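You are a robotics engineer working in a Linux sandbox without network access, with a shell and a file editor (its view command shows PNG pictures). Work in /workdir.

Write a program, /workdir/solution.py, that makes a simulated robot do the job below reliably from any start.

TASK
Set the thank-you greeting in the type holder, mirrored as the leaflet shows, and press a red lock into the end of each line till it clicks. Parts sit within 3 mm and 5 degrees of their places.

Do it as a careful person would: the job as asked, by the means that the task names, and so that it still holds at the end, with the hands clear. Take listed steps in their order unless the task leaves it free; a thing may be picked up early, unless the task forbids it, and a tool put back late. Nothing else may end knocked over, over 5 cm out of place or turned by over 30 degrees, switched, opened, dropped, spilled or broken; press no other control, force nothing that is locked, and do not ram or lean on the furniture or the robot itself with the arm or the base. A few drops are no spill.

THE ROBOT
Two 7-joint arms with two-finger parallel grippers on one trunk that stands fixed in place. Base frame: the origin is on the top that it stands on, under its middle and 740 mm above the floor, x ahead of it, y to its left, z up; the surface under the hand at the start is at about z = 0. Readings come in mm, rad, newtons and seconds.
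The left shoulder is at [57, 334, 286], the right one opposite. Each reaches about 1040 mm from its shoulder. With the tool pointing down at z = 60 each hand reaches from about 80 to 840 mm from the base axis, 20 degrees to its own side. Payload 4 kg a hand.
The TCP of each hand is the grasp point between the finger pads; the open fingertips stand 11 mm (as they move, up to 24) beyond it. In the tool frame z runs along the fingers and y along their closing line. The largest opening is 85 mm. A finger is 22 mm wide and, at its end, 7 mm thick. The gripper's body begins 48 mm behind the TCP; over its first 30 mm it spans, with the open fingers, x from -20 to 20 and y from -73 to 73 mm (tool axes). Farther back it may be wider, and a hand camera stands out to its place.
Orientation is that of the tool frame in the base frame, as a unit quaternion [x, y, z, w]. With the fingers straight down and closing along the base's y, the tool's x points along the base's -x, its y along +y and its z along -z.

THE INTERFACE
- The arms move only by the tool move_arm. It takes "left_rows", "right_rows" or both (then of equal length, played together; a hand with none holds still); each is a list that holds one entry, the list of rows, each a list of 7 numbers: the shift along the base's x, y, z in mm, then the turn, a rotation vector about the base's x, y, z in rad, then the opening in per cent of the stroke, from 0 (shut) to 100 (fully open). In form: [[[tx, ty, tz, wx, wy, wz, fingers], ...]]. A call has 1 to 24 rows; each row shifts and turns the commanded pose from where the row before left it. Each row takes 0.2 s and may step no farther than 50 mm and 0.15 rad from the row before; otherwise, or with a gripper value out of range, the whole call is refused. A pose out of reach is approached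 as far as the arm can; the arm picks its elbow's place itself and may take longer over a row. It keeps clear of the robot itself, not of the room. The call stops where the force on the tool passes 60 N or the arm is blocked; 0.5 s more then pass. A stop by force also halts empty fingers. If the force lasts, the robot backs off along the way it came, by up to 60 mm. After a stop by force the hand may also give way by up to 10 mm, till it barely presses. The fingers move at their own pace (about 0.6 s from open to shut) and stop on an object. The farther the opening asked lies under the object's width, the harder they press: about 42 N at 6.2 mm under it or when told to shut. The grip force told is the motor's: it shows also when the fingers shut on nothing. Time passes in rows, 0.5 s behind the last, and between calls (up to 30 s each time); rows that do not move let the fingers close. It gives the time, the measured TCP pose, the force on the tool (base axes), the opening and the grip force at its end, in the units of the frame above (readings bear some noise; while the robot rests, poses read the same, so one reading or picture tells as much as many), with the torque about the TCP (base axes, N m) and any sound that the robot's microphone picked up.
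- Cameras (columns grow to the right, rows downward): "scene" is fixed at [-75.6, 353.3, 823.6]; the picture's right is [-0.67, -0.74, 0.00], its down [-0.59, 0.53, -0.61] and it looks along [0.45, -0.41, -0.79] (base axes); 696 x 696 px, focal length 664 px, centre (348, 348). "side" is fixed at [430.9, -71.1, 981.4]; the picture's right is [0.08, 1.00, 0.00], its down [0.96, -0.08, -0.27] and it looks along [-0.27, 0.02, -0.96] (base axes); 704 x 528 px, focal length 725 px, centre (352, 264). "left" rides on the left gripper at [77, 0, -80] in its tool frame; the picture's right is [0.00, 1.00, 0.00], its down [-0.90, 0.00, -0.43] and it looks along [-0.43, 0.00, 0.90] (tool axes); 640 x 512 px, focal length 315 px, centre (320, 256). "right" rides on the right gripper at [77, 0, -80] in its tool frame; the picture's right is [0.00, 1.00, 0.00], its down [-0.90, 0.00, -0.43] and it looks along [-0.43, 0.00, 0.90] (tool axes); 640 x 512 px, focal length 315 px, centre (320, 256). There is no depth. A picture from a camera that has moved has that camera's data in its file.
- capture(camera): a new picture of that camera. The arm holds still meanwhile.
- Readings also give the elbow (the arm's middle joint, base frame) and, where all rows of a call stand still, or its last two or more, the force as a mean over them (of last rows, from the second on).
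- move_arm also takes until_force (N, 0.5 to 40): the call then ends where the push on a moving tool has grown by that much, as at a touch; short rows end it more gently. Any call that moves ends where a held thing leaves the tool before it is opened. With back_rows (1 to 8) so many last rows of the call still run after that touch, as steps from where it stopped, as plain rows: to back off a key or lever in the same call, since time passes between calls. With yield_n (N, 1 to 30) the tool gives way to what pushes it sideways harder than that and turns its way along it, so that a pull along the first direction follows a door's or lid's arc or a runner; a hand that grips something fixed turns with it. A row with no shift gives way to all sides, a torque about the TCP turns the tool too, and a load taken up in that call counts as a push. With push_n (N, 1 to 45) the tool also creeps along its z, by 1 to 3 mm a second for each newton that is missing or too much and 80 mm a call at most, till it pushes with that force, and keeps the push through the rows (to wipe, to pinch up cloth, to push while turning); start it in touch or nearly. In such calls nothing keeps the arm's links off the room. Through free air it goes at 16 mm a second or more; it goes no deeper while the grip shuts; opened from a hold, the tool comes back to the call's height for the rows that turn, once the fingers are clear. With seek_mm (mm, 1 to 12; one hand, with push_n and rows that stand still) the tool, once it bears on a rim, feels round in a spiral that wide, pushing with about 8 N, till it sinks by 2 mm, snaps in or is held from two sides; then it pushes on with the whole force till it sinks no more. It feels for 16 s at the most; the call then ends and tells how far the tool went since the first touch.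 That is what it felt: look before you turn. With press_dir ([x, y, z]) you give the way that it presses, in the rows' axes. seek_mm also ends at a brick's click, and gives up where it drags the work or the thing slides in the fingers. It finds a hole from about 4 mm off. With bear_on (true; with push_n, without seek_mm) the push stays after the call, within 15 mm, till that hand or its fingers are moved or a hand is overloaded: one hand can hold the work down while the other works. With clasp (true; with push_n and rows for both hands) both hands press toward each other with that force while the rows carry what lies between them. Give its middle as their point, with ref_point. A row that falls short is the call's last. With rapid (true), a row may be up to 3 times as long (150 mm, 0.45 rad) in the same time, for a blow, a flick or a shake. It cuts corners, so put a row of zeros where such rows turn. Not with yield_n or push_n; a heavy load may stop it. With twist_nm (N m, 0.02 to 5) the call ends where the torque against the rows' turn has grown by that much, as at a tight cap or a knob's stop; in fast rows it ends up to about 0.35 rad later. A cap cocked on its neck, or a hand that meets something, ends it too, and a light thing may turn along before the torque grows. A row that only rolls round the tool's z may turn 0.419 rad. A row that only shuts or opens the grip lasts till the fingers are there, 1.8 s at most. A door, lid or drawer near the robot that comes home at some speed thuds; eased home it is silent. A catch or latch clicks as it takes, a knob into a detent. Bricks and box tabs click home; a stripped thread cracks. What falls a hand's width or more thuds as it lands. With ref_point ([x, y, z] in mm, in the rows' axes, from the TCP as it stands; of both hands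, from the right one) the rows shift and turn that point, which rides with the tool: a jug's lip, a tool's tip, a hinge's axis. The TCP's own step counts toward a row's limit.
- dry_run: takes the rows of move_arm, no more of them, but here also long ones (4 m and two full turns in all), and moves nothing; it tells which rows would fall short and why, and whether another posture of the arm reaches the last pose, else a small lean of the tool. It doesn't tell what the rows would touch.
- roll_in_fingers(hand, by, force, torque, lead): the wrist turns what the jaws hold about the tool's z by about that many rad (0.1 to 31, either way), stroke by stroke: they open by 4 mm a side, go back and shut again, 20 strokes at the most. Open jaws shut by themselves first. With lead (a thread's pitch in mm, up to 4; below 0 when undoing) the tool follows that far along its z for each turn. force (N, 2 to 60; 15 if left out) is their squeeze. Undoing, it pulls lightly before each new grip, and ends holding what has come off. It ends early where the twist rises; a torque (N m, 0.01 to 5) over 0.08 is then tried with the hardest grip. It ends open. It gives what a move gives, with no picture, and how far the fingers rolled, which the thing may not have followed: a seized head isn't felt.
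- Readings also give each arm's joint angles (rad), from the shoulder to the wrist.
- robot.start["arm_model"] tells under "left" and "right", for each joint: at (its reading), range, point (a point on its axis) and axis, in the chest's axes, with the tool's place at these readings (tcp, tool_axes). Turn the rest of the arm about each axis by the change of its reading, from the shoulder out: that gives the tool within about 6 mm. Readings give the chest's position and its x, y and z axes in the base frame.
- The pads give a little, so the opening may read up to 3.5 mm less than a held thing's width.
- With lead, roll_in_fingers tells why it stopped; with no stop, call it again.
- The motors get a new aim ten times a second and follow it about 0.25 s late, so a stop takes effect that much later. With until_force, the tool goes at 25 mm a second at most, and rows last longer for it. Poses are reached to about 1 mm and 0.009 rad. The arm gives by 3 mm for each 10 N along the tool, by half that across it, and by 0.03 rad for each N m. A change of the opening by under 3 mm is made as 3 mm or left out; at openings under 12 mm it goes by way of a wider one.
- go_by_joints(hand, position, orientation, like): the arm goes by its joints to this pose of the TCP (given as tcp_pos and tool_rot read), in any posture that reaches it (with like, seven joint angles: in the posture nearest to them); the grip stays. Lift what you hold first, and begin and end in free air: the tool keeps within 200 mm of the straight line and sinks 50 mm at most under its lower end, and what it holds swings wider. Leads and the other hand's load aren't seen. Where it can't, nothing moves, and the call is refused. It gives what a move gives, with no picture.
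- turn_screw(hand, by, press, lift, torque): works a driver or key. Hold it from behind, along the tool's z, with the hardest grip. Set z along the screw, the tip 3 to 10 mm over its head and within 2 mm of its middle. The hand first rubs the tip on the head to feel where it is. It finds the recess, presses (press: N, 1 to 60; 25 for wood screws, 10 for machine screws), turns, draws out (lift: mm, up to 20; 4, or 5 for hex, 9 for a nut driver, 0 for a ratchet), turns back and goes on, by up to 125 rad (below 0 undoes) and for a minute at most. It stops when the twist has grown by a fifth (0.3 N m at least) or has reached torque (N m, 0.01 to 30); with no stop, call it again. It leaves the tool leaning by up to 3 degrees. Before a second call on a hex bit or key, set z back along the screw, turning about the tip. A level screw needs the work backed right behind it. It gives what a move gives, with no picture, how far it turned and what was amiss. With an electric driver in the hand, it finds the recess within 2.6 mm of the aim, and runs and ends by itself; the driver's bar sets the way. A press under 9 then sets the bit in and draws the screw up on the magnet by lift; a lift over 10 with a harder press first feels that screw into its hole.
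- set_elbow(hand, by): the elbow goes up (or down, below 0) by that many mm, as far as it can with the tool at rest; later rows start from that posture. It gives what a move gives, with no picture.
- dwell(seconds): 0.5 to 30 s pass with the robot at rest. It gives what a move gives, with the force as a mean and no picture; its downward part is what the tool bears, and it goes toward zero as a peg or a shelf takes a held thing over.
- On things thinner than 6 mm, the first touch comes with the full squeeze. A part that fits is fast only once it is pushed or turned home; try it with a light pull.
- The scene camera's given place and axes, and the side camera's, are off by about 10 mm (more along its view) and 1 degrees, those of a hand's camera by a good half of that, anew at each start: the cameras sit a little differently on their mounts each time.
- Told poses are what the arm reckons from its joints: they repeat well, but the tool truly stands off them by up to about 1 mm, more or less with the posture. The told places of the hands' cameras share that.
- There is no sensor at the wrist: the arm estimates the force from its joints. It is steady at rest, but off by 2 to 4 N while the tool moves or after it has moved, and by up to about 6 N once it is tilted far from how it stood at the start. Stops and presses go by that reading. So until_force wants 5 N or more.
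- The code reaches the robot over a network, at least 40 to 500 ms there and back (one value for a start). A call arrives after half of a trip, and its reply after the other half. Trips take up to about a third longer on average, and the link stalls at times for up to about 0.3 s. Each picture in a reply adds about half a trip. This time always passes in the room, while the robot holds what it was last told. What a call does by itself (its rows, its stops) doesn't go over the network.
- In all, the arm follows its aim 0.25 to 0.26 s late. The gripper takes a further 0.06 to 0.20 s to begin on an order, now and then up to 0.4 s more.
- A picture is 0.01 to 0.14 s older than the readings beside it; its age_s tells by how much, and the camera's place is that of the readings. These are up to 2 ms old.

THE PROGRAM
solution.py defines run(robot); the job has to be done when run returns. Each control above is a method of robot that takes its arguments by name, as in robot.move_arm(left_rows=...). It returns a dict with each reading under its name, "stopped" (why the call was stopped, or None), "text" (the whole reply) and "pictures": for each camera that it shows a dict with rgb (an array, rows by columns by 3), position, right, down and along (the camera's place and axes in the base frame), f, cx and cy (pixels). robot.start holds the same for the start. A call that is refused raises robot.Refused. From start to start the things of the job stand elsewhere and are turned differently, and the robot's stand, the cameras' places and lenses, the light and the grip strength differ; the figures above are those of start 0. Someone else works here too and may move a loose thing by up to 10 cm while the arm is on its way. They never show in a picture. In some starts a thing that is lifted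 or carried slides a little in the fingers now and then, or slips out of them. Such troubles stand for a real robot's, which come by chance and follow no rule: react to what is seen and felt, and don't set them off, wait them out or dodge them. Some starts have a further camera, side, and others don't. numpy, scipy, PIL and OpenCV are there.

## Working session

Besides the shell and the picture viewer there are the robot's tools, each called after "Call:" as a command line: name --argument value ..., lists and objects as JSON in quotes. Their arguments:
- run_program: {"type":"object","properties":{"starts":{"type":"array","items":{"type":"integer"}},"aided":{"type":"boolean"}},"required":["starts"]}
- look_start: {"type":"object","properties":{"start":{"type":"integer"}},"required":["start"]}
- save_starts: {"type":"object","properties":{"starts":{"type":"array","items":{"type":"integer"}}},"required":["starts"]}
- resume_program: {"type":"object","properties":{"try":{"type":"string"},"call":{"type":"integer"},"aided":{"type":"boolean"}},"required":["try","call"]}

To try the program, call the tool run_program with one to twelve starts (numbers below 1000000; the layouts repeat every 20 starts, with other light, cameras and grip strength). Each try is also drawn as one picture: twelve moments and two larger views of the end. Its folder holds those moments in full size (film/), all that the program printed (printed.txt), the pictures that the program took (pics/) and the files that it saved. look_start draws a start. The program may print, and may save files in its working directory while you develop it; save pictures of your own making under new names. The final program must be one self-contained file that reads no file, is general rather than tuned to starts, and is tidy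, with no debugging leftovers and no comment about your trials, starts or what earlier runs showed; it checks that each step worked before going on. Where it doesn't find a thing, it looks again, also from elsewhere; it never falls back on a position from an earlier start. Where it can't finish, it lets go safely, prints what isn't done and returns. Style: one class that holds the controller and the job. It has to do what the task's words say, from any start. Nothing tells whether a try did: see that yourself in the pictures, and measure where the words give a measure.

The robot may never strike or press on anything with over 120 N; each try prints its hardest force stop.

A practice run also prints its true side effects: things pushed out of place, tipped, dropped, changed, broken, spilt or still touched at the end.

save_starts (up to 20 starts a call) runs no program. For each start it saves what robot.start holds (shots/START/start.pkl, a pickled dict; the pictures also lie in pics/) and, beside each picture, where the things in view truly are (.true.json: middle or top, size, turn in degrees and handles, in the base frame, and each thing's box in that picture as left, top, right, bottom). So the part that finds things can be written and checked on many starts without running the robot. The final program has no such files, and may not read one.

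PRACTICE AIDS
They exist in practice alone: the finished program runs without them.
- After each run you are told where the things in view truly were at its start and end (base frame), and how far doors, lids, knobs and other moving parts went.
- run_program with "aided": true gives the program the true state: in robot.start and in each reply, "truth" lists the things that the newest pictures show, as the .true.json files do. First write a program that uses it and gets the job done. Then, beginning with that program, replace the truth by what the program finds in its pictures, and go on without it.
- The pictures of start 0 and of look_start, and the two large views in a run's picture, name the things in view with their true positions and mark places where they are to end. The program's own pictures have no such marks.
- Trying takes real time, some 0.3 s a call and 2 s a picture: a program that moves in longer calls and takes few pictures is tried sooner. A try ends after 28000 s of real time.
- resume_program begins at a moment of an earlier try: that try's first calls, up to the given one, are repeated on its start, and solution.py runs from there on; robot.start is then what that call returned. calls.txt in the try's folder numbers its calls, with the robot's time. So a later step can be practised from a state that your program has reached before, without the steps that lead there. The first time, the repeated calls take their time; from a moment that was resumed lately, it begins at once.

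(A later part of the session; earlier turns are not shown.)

```bash
cd /workdir; ls; ls dev runs; wc -l dev/p1.py dev/p2.py; cat dev/p1.py
```

```text
dev
pics
runs
shots
solution.py
start0
tl.py
dev:
base.py
blk.py
build.sh
d0.npy
drops.py
ed.py
exreg.py
fing.py
fit.py
geo.py
glyphviews.pkl
hold.py
kin.py
lg.py
mont.py
notes.py
p1.py
p1_008.bak
p1_009.bak
p1_012.bak
p2.py
p2_008.bak
p2_009.bak
p2_012.bak
plansim.py
post.py
replay.py
sift.py
t1.py
t10.py
t11.py
t2.py
t3.py
t4.py
t5.py
t6.py
t7.py
t8.py
t9.py
tail.py
vw.py

runs:
002_start0
003_start0
004_start0
005_start0
006_start0
007_start0
008_start0
009_start1
009_start2
009_start3
009_start4
010_start11
011_start11
012_start1
012_start2
012_start3
012_start4
013_start3
014_start5
014_start6
014_start7
015_start10
015_start5
015_start8
015_start9
  713 dev/p1.py
  957 dev/p2.py
 1670 total
"""Sets the mirrored thank-you greeting in the type holder and locks its three lines.

Everything is found with the two hand cameras, by fitting the edges of small models of the
holder, the boards and the parts. The holder also serves to calibrate both cameras.
Lengths are in mm, angles in degrees, and a pose is a 4 x 4 matrix.
"""
import functools
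import itertools
from types import SimpleNamespace as Record

import cv2
import numpy as np
from scipy.optimize import least_squares
from scipy.spatial.transform import Rotation

# The job. In the holder's frame the white arrows lie at +x and the first line at +y.
LINES = (("T", "H", "A", "N", "K"), ("heart", "Y", "O", "U", "heart"), ("border",))
WIDTH = {"T": 24, "H": 26, "A": 28, "N": 26, "K": 25, "Y": 27, "O": 28, "U": 26,
         "heart": 24, "border": 129, "lock": 14}
BLOCKS = tuple(kind for kind in WIDTH if kind != "lock")
SAME_BOTH_WAYS = ("H", "N", "O", "lock")
DEPTH, BODY, RELIEF, LOCK_HEIGHT = 26.0, 20.6, 2.3, 20.0
LINE_Y = (41.0, 0.0, -41.0)
HOLDER_X, HOLDER_Y, RAIL, FLOOR = 82.3, 63.0, 13.0, 6.0
CHANNEL_X, CHANNEL_Y = 72.4, 14.3
ARROW_X, PATCH_X, LOCK_X = 78.4, -58.9, -64.7
BOARD_X, BOARD_Y, BOARD_RIM, BOARD_FLOOR, BOARD_TOP = 105.0, 85.0, 4.0, 6.0, 9.0
AREA = (40, 520, -540, 540)

X, Y, Z = np.eye(3)
SHARP, CREASE, OUTLINE, PAINT = range(4)
NO_TINT, LESS_WOOD, LESS_RED = (0, 0, 0), (-1, 0, 1), (-1, 1, 0)
LIGHTER, DARKER = (1, 1, 0), (-1, -1, -1)


# ---------------------------------------------------------------- poses

def frame(rotation=np.eye(3), origin=(0, 0, 0)):
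    pose = np.eye(4)
    pose[:3, :3], pose[:3, 3] = rotation, origin
    return pose


def turn(axis, angle):
    return frame(Rotation.from_rotvec(np.multiply(axis, angle), degrees=True).as_matrix())


def shift(x=0.0, y=0.0, z=0.0):
    return frame(origin=(x, y, z))


def level(x, y, z, yaw):
    return shift(x, y, z) @ turn(Z, yaw)


def twist(six):
    return frame(Rotation.from_rotvec(six[3:], degrees=True).as_matrix(), six[:3])


def apply(pose, points):
    return np.asarray(points) @ pose[:3, :3].T + pose[:3, 3]


def inverse(pose):
    return frame(pose[:3, :3].T, -pose[:3, :3].T @ pose[:3, 3])


def unit(vectors):
    vectors = np.asarray(vectors, float)
    return vectors / np.maximum(np.linalg.norm(vectors, axis=-1, keepdims=True), 1e-9)


def bearing(vector):
    return np.degrees(np.arctan2(vector[1], vector[0]))


def wrap(angle):
    return (angle + 180) % 360 - 180


def rotation_between(start, end):
    return Rotation.from_matrix(end[:3, :3] @ start[:3, :3].T).as_rotvec(degrees=True)


def distance(first, second):
    return np.linalg.norm(first[:3, 3] - second[:3, 3])


def tilt(pose):
    return np.degrees(np.arccos(np.clip(pose[2, 2], -1, 1)))


# ---------------------------------------------------------------- models

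def oval(x, y, half_x, half_y, start=0, end=360, steps=24):
    angles = np.radians(np.linspace(start, end, steps + 1))[:steps if end - start == 360 else None]
    return list(zip(x + half_x * np.cos(angles), y + half_y * np.sin(angles)))


def mirrored(half):
    return list(half) + [(-x, y) for x, y in reversed(half) if x]


def glyph(kind):
    """The raised face of a block as seen from above: its outlines and its holes."""
    if kind == "heart":
        t = np.linspace(0, 2 * np.pi, 40, endpoint=False)
        height = 13 * np.cos(t) - 5 * np.cos(2 * t) - 2 * np.cos(3 * t) - np.cos(4 * t)
        return [list(zip(9.5 * np.sin(t) ** 3, 0.59 * height + 1.6))], []
    if kind == "border":
        x = np.linspace(-61.5, 61.5, 81)
        wave = np.c_[x, 4.5 * np.cos(2 * np.pi * x / 24.4)]
        side = unit(np.gradient(wave, axis=0))[:, ::-1] * (-1.05, 1.05)
        dots = [oval(12.2 * k, 4.5 if k % 2 else -4.5, 2.6, 2.6, steps=8) for k in range(-4, 5)]
        return [np.vstack([wave + side, (wave - side)[::-1]])] + dots, []
    outline = {
        "T": mirrored([(9, 10), (9, 6.3), (1.9, 6.3), (1.9, -10)]),
        "H": mirrored([(6.9, 1.9), (6.9, 10), (10.6, 10), (10.6, -10), (6.9, -10), (6.9, -1.9)]),
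        "A": mirrored([(2, 10), (11.5, -10), (7.5, -10), (5.6, -6)]),
        "N": [(-10.1, 10), (-6.4, 10), (-6.4, -4.3), (6.6, 10), (10.1, 10),
              (10.1, -10), (6.4, -10), (6.4, 4.3), (-6.6, -10), (-10.1, -10)],
        "K": [(-10.1, 10), (-4.4, 10), (6.4, 1), (6.4, 10), (10.1, 10), (10.1, -10), (6.4, -10),
              (6.4, -3.8), (2.4, -0.9), (-5.5, -10), (-10.2, -10), (-0.4, 1.6)],
        "Y": mirrored([(0, 2.2), (6.6, 10), (11.1, 10), (1.9, -1.2), (1.9, -10)]),
        "O": oval(0, 0, 11.3, 10),
        "U": [(10.3, 10)] + oval(0, -1.5, 10.3, 8.5, 0, -180, 12) + [(-10.3, 10), (-6.6, 10)]
             + oval(0, -1.5, 6.6, 4.8, -180, 0, 10) + [(6.6, 10)],
    }[kind]
    holes = {"A": [[(0, 5.7), (3.8, -2.3), (-3.8, -2.3)]], "O": [oval(0, 0, 7.6, 6.3)]}
    return [outline], holes.get(kind, [])


def sides(polygon):
    """Start, end and outward normal of each side."""
    starts = np.array(polygon, float)
    ends = np.roll(starts, -1, axis=0)
    sense = np.sign(np.sum(starts[:, 0] * ends[:, 1] - starts[:, 1] * ends[:, 0]))
    return list(zip(starts, ends, sense * unit(ends - starts)[:, ::-1] * (1, -1)))


def edge(start, end, first, second, mode, tint, step, out=None):
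    """Samples of an edge between two faces; the colour changes by `tint` toward `out`."""
    start, end = np.array(start, float), np.array(end, float)
    count = max(1, round(np.linalg.norm(end - start) / step))
    out = np.add(first, second) if out is None else out
    return [np.r_[start + (end - start) * (i + 0.5) / count, unit(end - start),
                  first, second, out, tint, mode] for i in range(count)]


def prism_edges(profile, half_y, tint, step):
    """Edges of a convex x-z profile drawn out along y."""
    faces = [(np.insert(a, 1, 0), np.insert(b, 1, 0), np.insert(n, 1, 0))
             for a, b, n in sides(profile)]
    rows = []
    for i, (start, end, normal) in enumerate(faces):
        before = faces[i - 1][2]
        mode = OUTLINE if normal @ before > 0.8 else SHARP
        rows += edge(start - half_y * Y, start + half_y * Y, normal, before, mode, tint, step)
        for way in (Y, -Y):
            rows += edge(start + half_y * way, end + half_y * way, normal, way, SHARP, tint, step)
    return rows


def ring_edges(polygon, z, mode, tint, step, hole=False):
    rows = []
    for start, end, normal in sides(polygon):
        wall = np.r_[-normal if hole else normal, 0]
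        rows += edge(np.r_[start, z], np.r_[end, z], Z if mode == PAINT else wall, Z,
                     mode, tint, step, wall)
    return rows


def rectangle(half_x, half_y, x=0.0, y=0.0):
    return [(x + half_x, y + half_y), (x - half_x, y + half_y),
            (x - half_x, y - half_y), (x + half_x, y - half_y)]


def box(x0, x1, y0, y1, z0, z1):
    """A solid, as its middle and its half sizes."""
    low, high = np.array([x0, y0, z0], float), np.array([x1, y1, z1], float)
    return (low + high) / 2, abs(high - low) / 2


def make_shape(rows, solids, **more):
    rows = np.array(rows)
    points, along, first, second, out, tint = (rows[:, i:i + 3] for i in range(0, 18, 3))
    return Record(points=points, along=along, first=first, second=second, out=out, tint=tint,
                  mode=rows[:, 18], solids=solids, **more)


def part_shape(kind):
    """A block or a lock, with its origin in the middle of its body."""
    half = np.array([WIDTH[kind], DEPTH, LOCK_HEIGHT if kind == "lock" else BODY]) / 2
    x, y, z = half
    if kind == "lock":
        profile = mirrored([(x, z), (x, 6 - z), (x - 2, -z)])
        rows, ink = prism_edges(np.multiply(profile, 0.99), y - 0.12, LESS_RED, 1.5), None
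        solids = [box(-x, x, -y, y, -z, z)]
    else:
        profile = rectangle(x, z)
        rows = prism_edges(profile, y, LESS_WOOD, 3.0 if kind == "border" else 2.0)
        ink = np.zeros((int(DEPTH) * 4, WIDTH[kind] * 4), np.uint8)
        for hole, polygons in enumerate(glyph(kind)):
            for polygon in polygons:
                rows += ring_edges(polygon, z, CREASE, LIGHTER, 2.0, hole)
                rows += ring_edges(polygon, z + RELIEF, OUTLINE, LIGHTER, 2.0, hole)
                pixels = np.round(((np.array(polygon) + (x, y)) * 4 - 0.5) * 16).astype(np.int32)
                cv2.fillPoly(ink, [pixels], 0 if hole else 255, shift=4)
        ink = cv2.GaussianBlur(ink.astype(np.float32) / 255, (0, 0), 2.5)
        solids = [box(-x, x, -y, y, -z, z), box(2.5 - x, x - 2.5, 3 - y, y - 3, z, z + RELIEF)]
    corners = np.array([(a, side, b) for a, b in profile for side in (-y, y)])
    return make_shape(rows, solids, half=half, corners=corners, ink=ink)


def holder_shape():
    rows = ring_edges(rectangle(HOLDER_X, HOLDER_Y), RAIL, SHARP, NO_TINT, 4.0)
    for y in LINE_Y:
        rows += ring_edges(rectangle(CHANNEL_X, CHANNEL_Y, 0, y), RAIL, SHARP, NO_TINT, 4.0, True)
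        rows += ring_edges([(74.2, y), (80.5, y + 5.3), (80.5, y - 5.3)], RAIL, PAINT, DARKER, 2.0)
        rows += edge((PATCH_X, y - 10, FLOOR), (PATCH_X, y + 10, FLOOR),
                     Z, Z, PAINT, LESS_RED, 4.0, X)
    walls = [-HOLDER_Y] + [y + s * CHANNEL_Y for y in LINE_Y[::-1] for s in (-1, 1)] + [HOLDER_Y]
    solids = [box(-HOLDER_X, HOLDER_X, a, b, 0, RAIL) for a, b in zip(walls[::2], walls[1::2])]
    solids += [box(s * CHANNEL_X, s * HOLDER_X, -HOLDER_Y, HOLDER_Y, 0, RAIL) for s in (-1, 1)]
    solids += [box(-HOLDER_X, HOLDER_X, -HOLDER_Y, HOLDER_Y, 0, FLOOR)]
    patches = [box(-CHANNEL_X, PATCH_X, y - CHANNEL_Y, y + CHANNEL_Y, FLOOR, FLOOR) for y in LINE_Y]
    return make_shape(rows, solids, patches=patches)


def board_shape():
    x, y = BOARD_X - BOARD_RIM, BOARD_Y - BOARD_RIM
    rows = ring_edges(rectangle(BOARD_X, BOARD_Y), BOARD_TOP, OUTLINE, LESS_WOOD, 6.0)
    rows += ring_edges(rectangle(x, y), BOARD_TOP, OUTLINE, LESS_WOOD, 6.0, True)
    rows += ring_edges(rectangle(x, y), BOARD_FLOOR, CREASE, LESS_WOOD, 6.0, True)
    rims = [box(s * x, s * BOARD_X, -BOARD_Y, BOARD_Y, 0, BOARD_TOP) for s in (-1, 1)]
    rims += [box(-BOARD_X, BOARD_X, s * y, s * BOARD_Y, 0, BOARD_TOP) for s in (-1, 1)]
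    return make_shape(rows, rims + [box(-x, x, -y, y, 0, BOARD_FLOOR)], rims=rims)


SHAPES = {kind: part_shape(kind) for kind in WIDTH}
SHAPES.update(holder=holder_shape(), board=board_shape())


def fingertip(opening):
    """How far the fingertips stand beyond the TCP."""
    return np.sqrt(57.15 ** 2 - (opening / 2 - 6.0) ** 2) - 33.1


def gripper_boxes(opening, margin=0.0):
    """Pads, finger backs, links and palm in the tool frame."""
    inner, tip = opening / 2, fingertip(opening)
    boxes = [box(-21, 21, -45, 45, -78, -48), box(-38, 38, -38, 38, -150, -78)]
    for s in (-1, 1):
        boxes += [box(-11, 11, s * inner, s * (inner + 6.8), tip - 38, tip),
                  box(-7.5, 7.5, s * (inner + 6.8), s * (inner + 12.8), tip - 38, tip - 4),
                  box(-19.5, 19.5, s * (inner - 3), s * (inner + 36), -78, tip - 38)]
    return [(middle, half + margin) for middle, half in boxes]


def placed(pose, boxes):
    return [(pose @ shift(*middle), half) for middle, half in boxes]


def solids_of(things):
    return [solid for thing in things for solid in placed(thing.pose, SHAPES[thing.kind].solids)]


def box_corners(pose, half):
    return apply(pose, np.array(list(itertools.product((-1, 1), repeat=3))) * half)


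def in_solid_frames(points, solids):
    poses = np.array([pose for pose, _ in solids])
    local = (points[None] - poses[:, None, :3, 3]) @ poses[:, :3, :3]
    return local, np.array([half for _, half in solids])[:, None]


def hidden(points, eye, solids):
    """Which points have a solid between them and the eye."""
    if not solids or not len(points):
        return np.zeros(len(points), bool)
    local, half = in_solid_frames(np.vstack([points, eye]), solids)
    ray = local[:, -1:] - local[:, :-1]
    ray[abs(ray) < 1e-9] = 1e-9
    low, high = (0.1 - half - local[:, :-1]) / ray, (half - 0.1 - local[:, :-1]) / ray
    enter, leave = np.minimum(low, high).max(2), np.maximum(low, high).min(2)
    return ((leave > np.maximum(enter, 0)) & (enter < 1)).any(0)


def clearance(points, solids):
    """The least distance from the points to the solids; below zero inside one."""
    local, half = in_solid_frames(points, solids)
    beyond = abs(local) - half
    return (np.linalg.norm(np.maximum(beyond, 0), axis=2) + np.minimum(beyond.max(2), 0)).min()


# ---------------------------------------------------------------- pictures

def make_view(picture, mount, tool, opening):
    """A picture with its camera's pose and with colour maps that are free of its cast."""
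    axes = np.stack([picture["right"], picture["down"], picture["along"]], axis=1)
    told = frame(Rotation.from_matrix(axes).as_matrix(), picture["position"])
    image = cv2.GaussianBlur(np.asarray(picture["rgb"], np.float32), (0, 0), 0.7)
    red, green, blue = np.moveaxis(np.log(image + 10), 2, 0)
    grey = (green >= np.percentile(green, 55)) & (red - blue <= np.percentile(red - blue, 80))
    rosy, yellow = (hue - np.median(hue[grey] if grey.any() else hue)
                    for hue in (red - green, green - blue))
    ruddy = ((rosy > 0.16) & (abs(yellow) < 0.45 * rosy)).astype(np.uint8)
    return Record(told=told, camera=told @ mount, focal=picture["f"], tool=tool, image=image,
                  centre=np.array([picture["cx"], picture["cy"]]) - 0.5,
                  size=np.array(image.shape[1::-1]), light=blue, warmth=rosy + yellow,
                  red=cv2.erode(ruddy, cv2.getStructuringElement(cv2.MORPH_CROSS, (3, 3))) > 0,
                  wood=(rosy + yellow > 0.27) & (yellow > 0.45 * rosy) & (yellow - rosy < 0.55),
                  gripper=placed(tool, gripper_boxes(opening, 0.8)))


def project(view, points, camera=None):
    local = apply(inverse(view.camera if camera is None else camera), points)
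    return view.focal * local[..., :2] / np.maximum(local[..., 2:], 1.0) + view.centre


def slide_to_height(view, point, z):
    """The point at height z that looks the same from the camera."""
    eye = view.camera[:3, 3]
    return eye + (point - eye) * (z - eye[2]) / (point[2] - eye[2])


def pick_up_colours(image, pixels):
    pixels = np.clip(pixels, -50, 5000).astype(np.float32)
< truncated lines 410-513 >
...at were found: `overall`, and as `support` in the worst direction.
    """
    shape, start, moved = SHAPES[kind], pose, np.zeros(6)
    pivot = frame(axes, pose[:3, 3])
    stiffness = np.diag(1.0 / np.square(slack))
    for reach in reaches:
        matches = [match_edges(view, shape, pose, solids, reach) for view in views]
        weight = np.concatenate([match.weight for match in matches])
        for _ in range(3):
            slopes = []
            for match in matches:
                camera, points = match.view.camera, apply(pose, match.points)
                local = apply(inverse(camera), points)
                depth = -(match.normal * local[:, :2]).sum(1) / local[:, 2]
                pull = np.c_[match.normal, depth] * match.view.focal / local[:, 2:]
                pull = pull @ camera[:3, :3].T
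                swing = np.radians(np.cross(points - pose[:3, 3], pull))
                slopes.append(np.c_[pull @ axes, swing @ axes])
            slopes = np.vstack(slopes)
            errors = np.concatenate([edge_errors(match, pose) for match in matches])
            trust = weight / (1 + (errors / (0.3 * reach)) ** 2)
            moved -= np.linalg.solve(slopes.T * trust @ slopes + stiffness,
                                     slopes.T @ (trust * errors) + stiffness @ moved)
            pose = pivot @ twist(moved) @ inverse(pivot) @ start
    matches = [match_edges(view, shape, pose, solids, 2) for view in views]
    for match in matches:  # Each view may be off by a little as a whole.
        pulls = match.normal.T * match.weight / (1 + match.offset ** 2)
        match.offset -= match.normal @ np.linalg.solve(pulls @ match.normal + 4 * np.eye(2),
                                                       pulls @ match.offset)
    within = np.hypot(0.75, 0.35 * views[0].focal / distance(views[0].camera, pose))
    found = np.concatenate([np.minimum(3 * m.weight, 1) * np.exp(-(m.offset / within) ** 2)
                            for m in matches])
    overall = found.sum() / (len(found) + 5)
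    along = abs(np.vstack([shape.along[m.index] for m in matches]))
    shares = [(found[group].sum() + 6 * overall) / (group.sum() + 7)
              for group in (along > 0.7).T[np.argsort(abs(pose[2, :3]))[:2]]]
    return Record(kind=kind, pose=pose, matches=matches, overall=overall, support=min(shares))


# ---------------------------------------------------------------- finding things in a view

def holder_guesses(view):
    """Poses from pairs of white arrows that have red patches or locks a line's length off."""
    plan = plan_of(view, RAIL)
    light = pick_up_colours(view.light, plan.pixels)
    spots = cv2.GaussianBlur(light, (0, 0), 1.6)
    spots = (spots - cv2.morphologyEx(spots, cv2.MORPH_OPEN, np.ones((11, 11)))) * plan.seen
    arrows = plan.points[tuple(peaks(spots, 0.12, 5, 150).T)]
    red = cv2.blur(view.red.astype(np.float32), (5, 5))
    eye, guesses = view.camera[:3, 3], []
    for first, second in itertools.permutations(arrows, 2):
        span = np.linalg.norm(first - second)
        for i, j in ((0, 1), (1, 2), (0, 2)):
            scale = span / (LINE_Y[i] - LINE_Y[j])
            if not 0.87 < scale < 1.15:
                continue
            pose = (level(*(eye + (first - eye) / scale), bearing(first - second) - 90)
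                    @ shift(-ARROW_X, -LINE_Y[i], -RAIL))
            marks = [[(LOCK_X + x, y, z) for x in (-3, 3) for z in (FLOOR, FLOOR + LOCK_HEIGHT)]
                     for y in LINE_Y]
            reds = pick_up_colours(red, project(view, apply(pose, marks))).max(1).sum()
            if reds > 1.3:
                third = slide_to_height(view, apply(pose, (ARROW_X, LINE_Y[3 - i - j], RAIL)), RAIL)
                whole = np.linalg.norm(arrows - third, axis=1).min() < 3
                guesses.append((reds + whole + 0.1 * (j - i) - 3 * abs(scale - 1), pose))
    return [pose for _, pose in sorted(guesses, key=lambda guess: -guess[0])[:8]]


def find_boards(view, solids):
    """Boards show as thin wooden frames."""
    plan = plan_of(view, BOARD_TOP - 1)
    warmth = np.clip(pick_up_colours(view.warmth, plan.pixels), -0.1, 0.4)
    rims = cv2.morphologyEx(warmth, cv2.MORPH_TOPHAT, np.ones((13, 13))) * plan.seen
    rims = cv2.GaussianBlur(np.minimum(rims / 0.25, 1).astype(np.float32), (0, 0), 1.5)[::2, ::2]
    yaws, scores = np.arange(0, 180, 2), []
    for yaw in yaws:
        corners = apply(turn(Z, yaw), [(*c, 0) for c in rectangle(BOARD_X - 2, BOARD_Y - 2)])
        outline = np.zeros((141, 141), np.float32)
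        cv2.polylines(outline, [np.round(corners[:, :2] / 2 + 70).astype(np.int32)], True, 1.0)
        scores.append(cv2.filter2D(rims, -1, outline / outline.sum(),
                                   borderType=cv2.BORDER_CONSTANT))
    scores, boards = np.array(scores), []
    for row, column in peaks(scores.max(0), 0.35, 60, 2):
        x, y, _ = plan.points[2 * row, 2 * column]
        guess = level(x, y, 0, yaws[scores[:, row, column].argmax()])
        board = fit([view], "board", guess, solids, (4, 4, 0.01, 0.01, 0.01, 2))
        if board.support > 0.4:
            boards.append(board)
    return boards


def ink_channel(image, kind):
    """A mix of colours in which the glyph is dark and the wood light."""
    return image @ np.float32((-0.3, 1.0, 0.0) if kind == "heart" else (1.0, 0.0, -0.5))


def correlation(first, second):
    return float(unit(first - first.mean()) @ unit(second - second.mean()))


def filled(view, mask, kind, pose, solids):
    """The share of a part's visible outline that lies on the mask."""
    points = apply(pose, 0.8 * SHAPES[kind].points)
    pixels = project(view, points)
    seen = in_picture(view, pixels, 1) & ~hidden(points, view.camera[:3, 3], solids + view.gripper)
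    return pick_up_colours(mask, pixels[seen][None]).mean() if seen.mean() > 0.2 else 0.0


def likeness(view, kind, pose, solids):
    """How well a block's face, or else a part's colour, agrees with the view, up to 1."""
    if kind == "lock":
        return filled(view, view.red, kind, pose, solids)
    shape, eye = SHAPES[kind], view.camera[:3, 3]
    rows, columns = np.mgrid[4:shape.ink.shape[0] - 3:4, 4:shape.ink.shape[1] - 3:4].reshape(2, -1)
    points = np.c_[columns / 4, rows / 4, np.full(len(rows), BODY + RELIEF / 2)] - shape.half
    points = apply(pose, points)
    pixels = project(view, points)
    seen = in_picture(view, pixels, 1) & ~hidden(points, eye, solids + view.gripper)
    if seen.mean() < 0.35 or unit(eye - pose[:3, 3]) @ pose[:3, 2] < 0.25:
        return 0.7 * filled(view, view.wood, kind, pose, solids) * (tilt(pose) > 60)
    ink, pixels = shape.ink[rows, columns][seen], pixels[seen][None]
    colours, wood, red = (pick_up_colours(one, pixels)[0] for one in (view.image, view.wood, view.red))
    bare = ink < 0.1
    if not bare.any() or wood[bare].mean() < 0.4:
        return 0.0
    red *= colours[:, 0] > 0.55 * np.median(colours[bare, 0])
    if (red @ ink > 0.4 * ink.sum()) != (kind == "heart"):
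        return 0.0
    return correlation(ink_channel(colours, kind), -ink)


def glyph_templates():
    """Each face at every tenth degree on a 37 mm square, with the part of it that counts."""
    x, y = np.meshgrid(np.arange(-18, 19), np.arange(-18, 19))
    templates = {}
    for kind in BLOCKS:
        half = SHAPES[kind].half
        yaws = np.arange(0, 180 if kind in SAME_BOTH_WAYS else 360, 10)
        local = np.array([apply(turn(Z, -yaw), np.c_[x.ravel(), y.ravel(), 0 * x.ravel()])
                          for yaw in yaws])[..., :2]
        outside = (abs(local) - half[:2]).max(2)
        face = 1 - pick_up_colours(SHAPES[kind].ink, (local + half[:2]) * 4 - 0.5)
        face -= 0.6 * np.clip(outside + 0.5, 0, 1)
        mask = ((outside < 1.5) & (abs(local[..., 0]) < 15.5)).astype(np.float32)
        face = unit((face - (face * mask).sum(1, keepdims=True) / mask.sum(1, keepdims=True)) * mask)
        templates[kind] = Record(yaws=yaws, face=face.astype(np.float32), mask=mask)
    return templates


TEMPLATES = glyph_templates()


def glyph_guesses(view, z):
    """Kinds and poses of the blocks that may show their faces at about the height z."""
    plan = plan_of(view, z)
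    image = pick_up_colours(view.image, plan.pixels)
    wood = (pick_up_colours(view.wood | view.red, plan.pixels) > 0.5) & plan.seen
    disc = cv2.getStructuringElement(cv2.MORPH_ELLIPSE, (11, 11))
    whole = cv2.morphologyEx(wood.astype(np.uint8), cv2.MORPH_CLOSE, disc)
    rows, columns = np.nonzero(cv2.distanceTransform(whole, cv2.DIST_L2, 3) > 6)
    guesses = []
    for kind, template in TEMPLATES.items():
        windows = np.lib.stride_tricks.sliding_window_view(
            np.pad(ink_channel(image, kind), 18), (37, 37))
        scores, yaws = np.zeros((2,) + wood.shape, np.float32)
        for i in range(0, len(rows), 4000):
            at = rows[i:i + 4000], columns[i:i + 4000]
            patches = windows[at].reshape(len(at[0]), -1)
            spread = (patches ** 2 @ template.mask.T
                      - (patches @ template.mask.T) ** 2 / template.mask.sum(1))
            match = patches @ template.face.T / np.sqrt(np.maximum(spread, 1e3))
            scores[at], yaws[at] = match.max(1), template.yaws[match.argmax(1)]
        for row, column in peaks(scores, 0.5, 8, 6):
            middle = plan.points[row, column] - (BODY + RELIEF) / 2 * Z
            pose = level(*middle, yaws[row, column])
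            if kind == "border":
                options = [pose @ turn(Z, a) @ shift(12.2 * k) @ turn(Z, 180 * k)
                           for k in range(-4, 5) for a in (-6, -3, 0, 3, 6)]
                guesses.append((kind, max(options, key=lambda p: likeness(view, kind, p, []))))
            else:
                guesses += [(kind, pose @ turn(Z, a)) for a in ((0, 90) if kind == "O" else (0,))]
    return guesses


# ---------------------------------------------------------------- parts that lie any way up

RESTS = [np.eye(4), turn(X, 180), turn(Y, 90), turn(Y, -90), turn(X, 90), turn(X, -90)]
LEANS = [np.eye(4)] + [turn(axis, angle) for axis in (X, Y) for angle in (-30, -15, 15, 30, 45)]
QUARTER_TURNS = [rest @ turn(Z, angle) for rest in RESTS for angle in (0, 90, 180, 270)]


def underside(kind, pose):
    """How far a part at this pose reaches below its origin."""
    shape = SHAPES[kind]
    relief = RELIEF if kind != "lock" and pose[2, 2] < -0.9 else 0
    return relief - (shape.corners @ pose[2, :3]).min()


def upward(pose):
    """The part's own axis that points most nearly up."""
    axis = abs(pose[2, :3]).argmax()
    return np.eye(3)[axis] * np.sign(pose[2, axis])


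def flattened(pose):
    """The pose with the least turn that lays the part flat."""
    up = pose[:3, :3] @ upward(pose)
    righted = turn(unit(np.cross(up, Z)), np.degrees(np.arccos(min(up[2], 1)))) @ pose
    return frame(righted[:3, :3], pose[:3, 3])


def leaning(pose):
    return np.linalg.norm(rotation_between(pose, flattened(pose)))


def blots(view, mask, kind):
    """The middles of the mask's patches that show whole and are about as large as such a part."""
    plan, disc = plan_of(view, 18), cv2.getStructuringElement(cv2.MORPH_ELLIPSE, (7, 7))
    patches = (pick_up_colours(mask, plan.pixels) > 0.75).astype(np.uint8)
    patches = cv2.morphologyEx(cv2.morphologyEx(patches, cv2.MORPH_CLOSE, disc),
                               cv2.MORPH_OPEN, disc)
    _, labels, sizes, middles = cv2.connectedComponentsWithStats(patches)
    cut = set(labels[~in_picture(view, plan.pixels, 4)])
    return [plan.points[round(row), round(column)] for label, (column, row) in enumerate(middles)
            if 0.25 < sizes[label, cv2.CC_STAT_AREA] / (WIDTH[kind] * DEPTH) < 4
            and label not in cut and plan.seen[round(row), round(column)]]


def outline_sights(view, mask, kind, point, attitudes, play):
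    """For each attitude, how well its silhouette suits the mask within `play` of the point,
    and in which direction from the camera it does so best."""
    shape, middle = SHAPES[kind], project(view, point)
    size = view.focal / np.linalg.norm(point - view.camera[:3, 3])
    extent = 1.4 * size * np.linalg.norm(shape.half)
    zoom = min(1.0, 45 / extent)
    radius, play = int(zoom * extent) + 4, int(zoom * size * play) + 2
    steps = np.arange(-radius - play, radius + play + 1) / zoom
    patch = pick_up_colours(mask, middle + np.stack(np.meshgrid(steps, steps), axis=-1))
    scores, pixels = [], []
    for attitude in attitudes:
        corners = project(view, point + apply(attitude, shape.corners))
        hull = cv2.convexHull(np.float32((corners - middle) * zoom + radius))
        inside = np.zeros((2 * radius + 1,) * 2, np.float32)
        cv2.fillConvexPoly(inside, np.round(hull * 8).astype(np.int32), 1.0, shift=3)
        ring = cv2.dilate(inside, np.ones((7, 7), np.uint8)) - inside
        _, score, _, at = cv2.minMaxLoc(cv2.matchTemplate(
            patch, inside / inside.sum() - ring / ring.sum(), cv2.TM_CCORR))
        scores.append(score)
        pixels.append(middle + np.subtract(at, play) / zoom)
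    sights = np.c_[(np.array(pixels) - view.centre) / view.focal, np.ones(len(pixels))]
    return np.array(scores), unit(sights @ view.camera[:3, :3].T)


def flat_guesses(view, mask, kind, point, floor):
    """Poses, flat on the floor near the point, whose silhouettes suit the mask."""
    guesses = []
    for rest in RESTS:
        attitudes = [turn(Z, yaw) @ rest for yaw in range(0, 180, 10)]
        z = floor + underside(kind, rest)
        scores, sights = outline_sights(view, mask, kind, slide_to_height(view, point, z),
                                        attitudes, 12)
        best = scores.argmax()
        origin = slide_to_height(view, view.camera[:3, 3] + sights[best], z)
        guesses += [(scores[best], level(*origin, yaw) @ attitudes[best]) for yaw in (0, 180)]
    least = max(0.5, max(score for score, _ in guesses) - 0.12)
    return [pose for score, pose in guesses if score > least]


def free_guesses(views, masks, kind, point):
    """Poses near the point, flat or leaning, whose silhouettes suit all the views' masks."""
    attitudes = [turn(Z, yaw) @ lean @ rest for rest in RESTS[::2] for lean in LEANS
                 for yaw in range(0, 180, 4 if kind == "border" else 10)]
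    scores, sights = map(np.array, zip(*(outline_sights(view, mask, kind, point, attitudes, 24)
                                         for view, mask in zip(views, masks))))
    eyes, guesses = np.array([view.camera[:3, 3] for view in views]), []
    for best in np.argsort(-scores.sum(0))[:3]:
        across = np.eye(3) - sights[:, best, :, None] * sights[:, best, None, :]
        pull = np.einsum("nij,nj->i", across, eyes - point)
        origin = point + np.linalg.solve(across.sum(0) + 0.01 * np.eye(3), pull)
        guesses += [shift(*origin) @ attitudes[best] @ turned for turned in QUARTER_TURNS]
    return guesses
```

```bash
cd /workdir; sed -n 305,420p dev/p1.py
```

```text
    grey = (green >= np.percentile(green, 55)) & (red - blue <= np.percentile(red - blue, 80))
    rosy, yellow = (hue - np.median(hue[grey] if grey.any() else hue)
                    for hue in (red - green, green - blue))
    ruddy = ((rosy > 0.16) & (abs(yellow) < 0.45 * rosy)).astype(np.uint8)
    return Record(told=told, camera=told @ mount, focal=picture["f"], tool=tool, image=image,
                  centre=np.array([picture["cx"], picture["cy"]]) - 0.5,
                  size=np.array(image.shape[1::-1]), light=blue, warmth=rosy + yellow,
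                  red=cv2.erode(ruddy, cv2.getStructuringElement(cv2.MORPH_CROSS, (3, 3))) > 0,
                  wood=(rosy + yellow > 0.27) & (yellow > 0.45 * rosy) & (yellow - rosy < 0.55),
                  gripper=placed(tool, gripper_boxes(opening, 0.8)))


def project(view, points, camera=None):
    local = apply(inverse(view.camera if camera is None else camera), points)
    return view.focal * local[..., :2] / np.maximum(local[..., 2:], 1.0) + view.centre


def slide_to_height(view, point, z):
    """The point at height z that looks the same from the camera."""
    eye = view.camera[:3, 3]
    return eye + (point - eye) * (z - eye[2]) / (point[2] - eye[2])


def pick_up_colours(image, pixels):
    pixels = np.clip(pixels, -50, 5000).astype(np.float32)
    return cv2.remap(image.astype(np.float32, copy=False), pixels[..., 0], pixels[..., 1],
                     cv2.INTER_LINEAR)


def in_picture(view, pixels, margin):
    return ((pixels > margin) & (pixels < view.size - 1 - margin)).all(-1)


def silhouette(view, points):
    mask = np.zeros(view.red.shape, np.uint8)
    hull = cv2.convexHull(np.clip(project(view, points), -3000, 3000).astype(np.float32))
    cv2.fillConvexPoly(mask, np.round(hull * 8).astype(np.int32), 1, shift=3)
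    return mask.astype(bool)


def covered(view, solids, grow=0):
    mask = np.zeros(view.red.shape, bool)
    for pose, half in solids:
        mask |= silhouette(view, box_corners(pose, half + grow))
    return mask


def plan_of(view, z):
    """A millimetre grid on the plane z: its points, their pixels and which are in sight."""
    x, y = np.meshgrid(np.arange(*AREA[:2]), np.arange(*AREA[2:]))
    points = np.stack([x, y, np.full(x.shape, z)], axis=-1).astype(float)
    pixels = project(view, points)
    steep = unit(view.camera[:3, 3] - points)[..., 2] > 0.6
    free = pick_up_colours(covered(view, view.gripper), pixels) < 0.5
    return Record(points=points, pixels=pixels, seen=in_picture(view, pixels, 2) & steep & free)


def peaks(scores, least, apart, count):
    """Row and column of the highest local maxima."""
    top = cv2.dilate(scores, np.ones((2 * apart + 1, 2 * apart + 1), np.uint8))
    found = np.argwhere((scores >= top) & (scores > least))
    return found[np.argsort(-scores[tuple(found.T)])[:count]]


# ---------------------------------------------------------------- fitting a model's edges

def visible_edges(view, shape, pose, solids):
    """The edge samples that the view should show, with their normals in the picture."""
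    eye = view.camera[:3, 3]
    sight = apply(inverse(pose), eye) - shape.points
    first, second = (sight * shape.first).sum(1) > 0, (sight * shape.second).sum(1) > 0
    shown = np.select([shape.mode == CREASE, shape.mode == OUTLINE],
                      [first & second, (first != second) & (second | (shape.second[:, 2] < 1))],
                      first | second)
    points = apply(pose, shape.points)
    pixels = project(view, points)
    index = np.flatnonzero(shown & in_picture(view, pixels, 6))
    own = placed(pose, shape.solids) if len(shape.solids) > 2 else []
    index = index[~hidden(points[index], eye, solids + view.gripper + own)]
    pixels = pixels[index]

    def way(vectors):
        return project(view, apply(pose, (shape.points + 0.1 * vectors)[index])) - pixels

    along = unit(way(shape.along))
    normal = along[:, ::-1] * (-1, 1)
    normal *= np.where((normal * way(shape.out)).sum(1) < 0, -1, 1)[:, None]
    tinted = (shape.mode != SHARP) | (first != second)
    tint = (shape.tint * tinted[:, None])[index]
    across = abs(normal @ pixels.T - (normal * pixels).sum(1)[:, None])
    beside = abs(along @ pixels.T - (along * pixels).sum(1)[:, None])
    crowded = ((across > 0.3) & (across < 2.5) & (beside < 5) & (abs(along @ along.T) > 0.95))
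    keep = tint.any(1) | ~crowded.any(1)
    return index[keep], pixels[keep], normal[keep], tint[keep]


def match_edges(view, shape, pose, solids, reach):
    """Looks along each edge sample's normal, `reach` pixels each way, for the edge itself."""
    index, pixels, normal, tint = visible_edges(view, shape, pose, solids)
    offset = strength = np.zeros(len(index))
    if len(index):
        steps = np.arange(-reach - 1, reach + 1.01, 0.5)
        line = pixels[:, None] + steps[None, :, None] * normal[:, None]
        side = (normal[:, ::-1] * (-1, 1))[:, None]
        colours = sum(pick_up_colours(view.image, line + k * side) for k in (-2, -1, 0, 1, 2)) / 5
        change = colours[:, 2:] - colours[:, :-2]
        slope = np.linalg.norm(change, axis=2)
        crest = (slope[:, 1:-1] >= slope[:, 2:]) & (slope[:, 1:-1] >= slope[:, :-2])
        crest &= (change[:, 1:-1] * tint[:, None]).sum(2) >= 0
        merit = crest * np.sqrt(slope[:, 1:-1]) * np.exp(-(steps[2:-2] / reach) ** 2)
        best, rows = merit.argmax(1), np.arange(len(index))
        before, top, after = (slope[rows, best + k] for k in range(3))
        fine = (before - after) / np.minimum(before - 2 * top + after, -1e-6) / 4
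        offset, strength = steps[best + 2] + np.clip(fine, -0.5, 0.5), top * (merit.max(1) > 0)
    return Record(view=view, index=index, points=shape.points[index], normal=normal,
                  pixels=pixels + offset[:, None] * normal, offset=offset,
```

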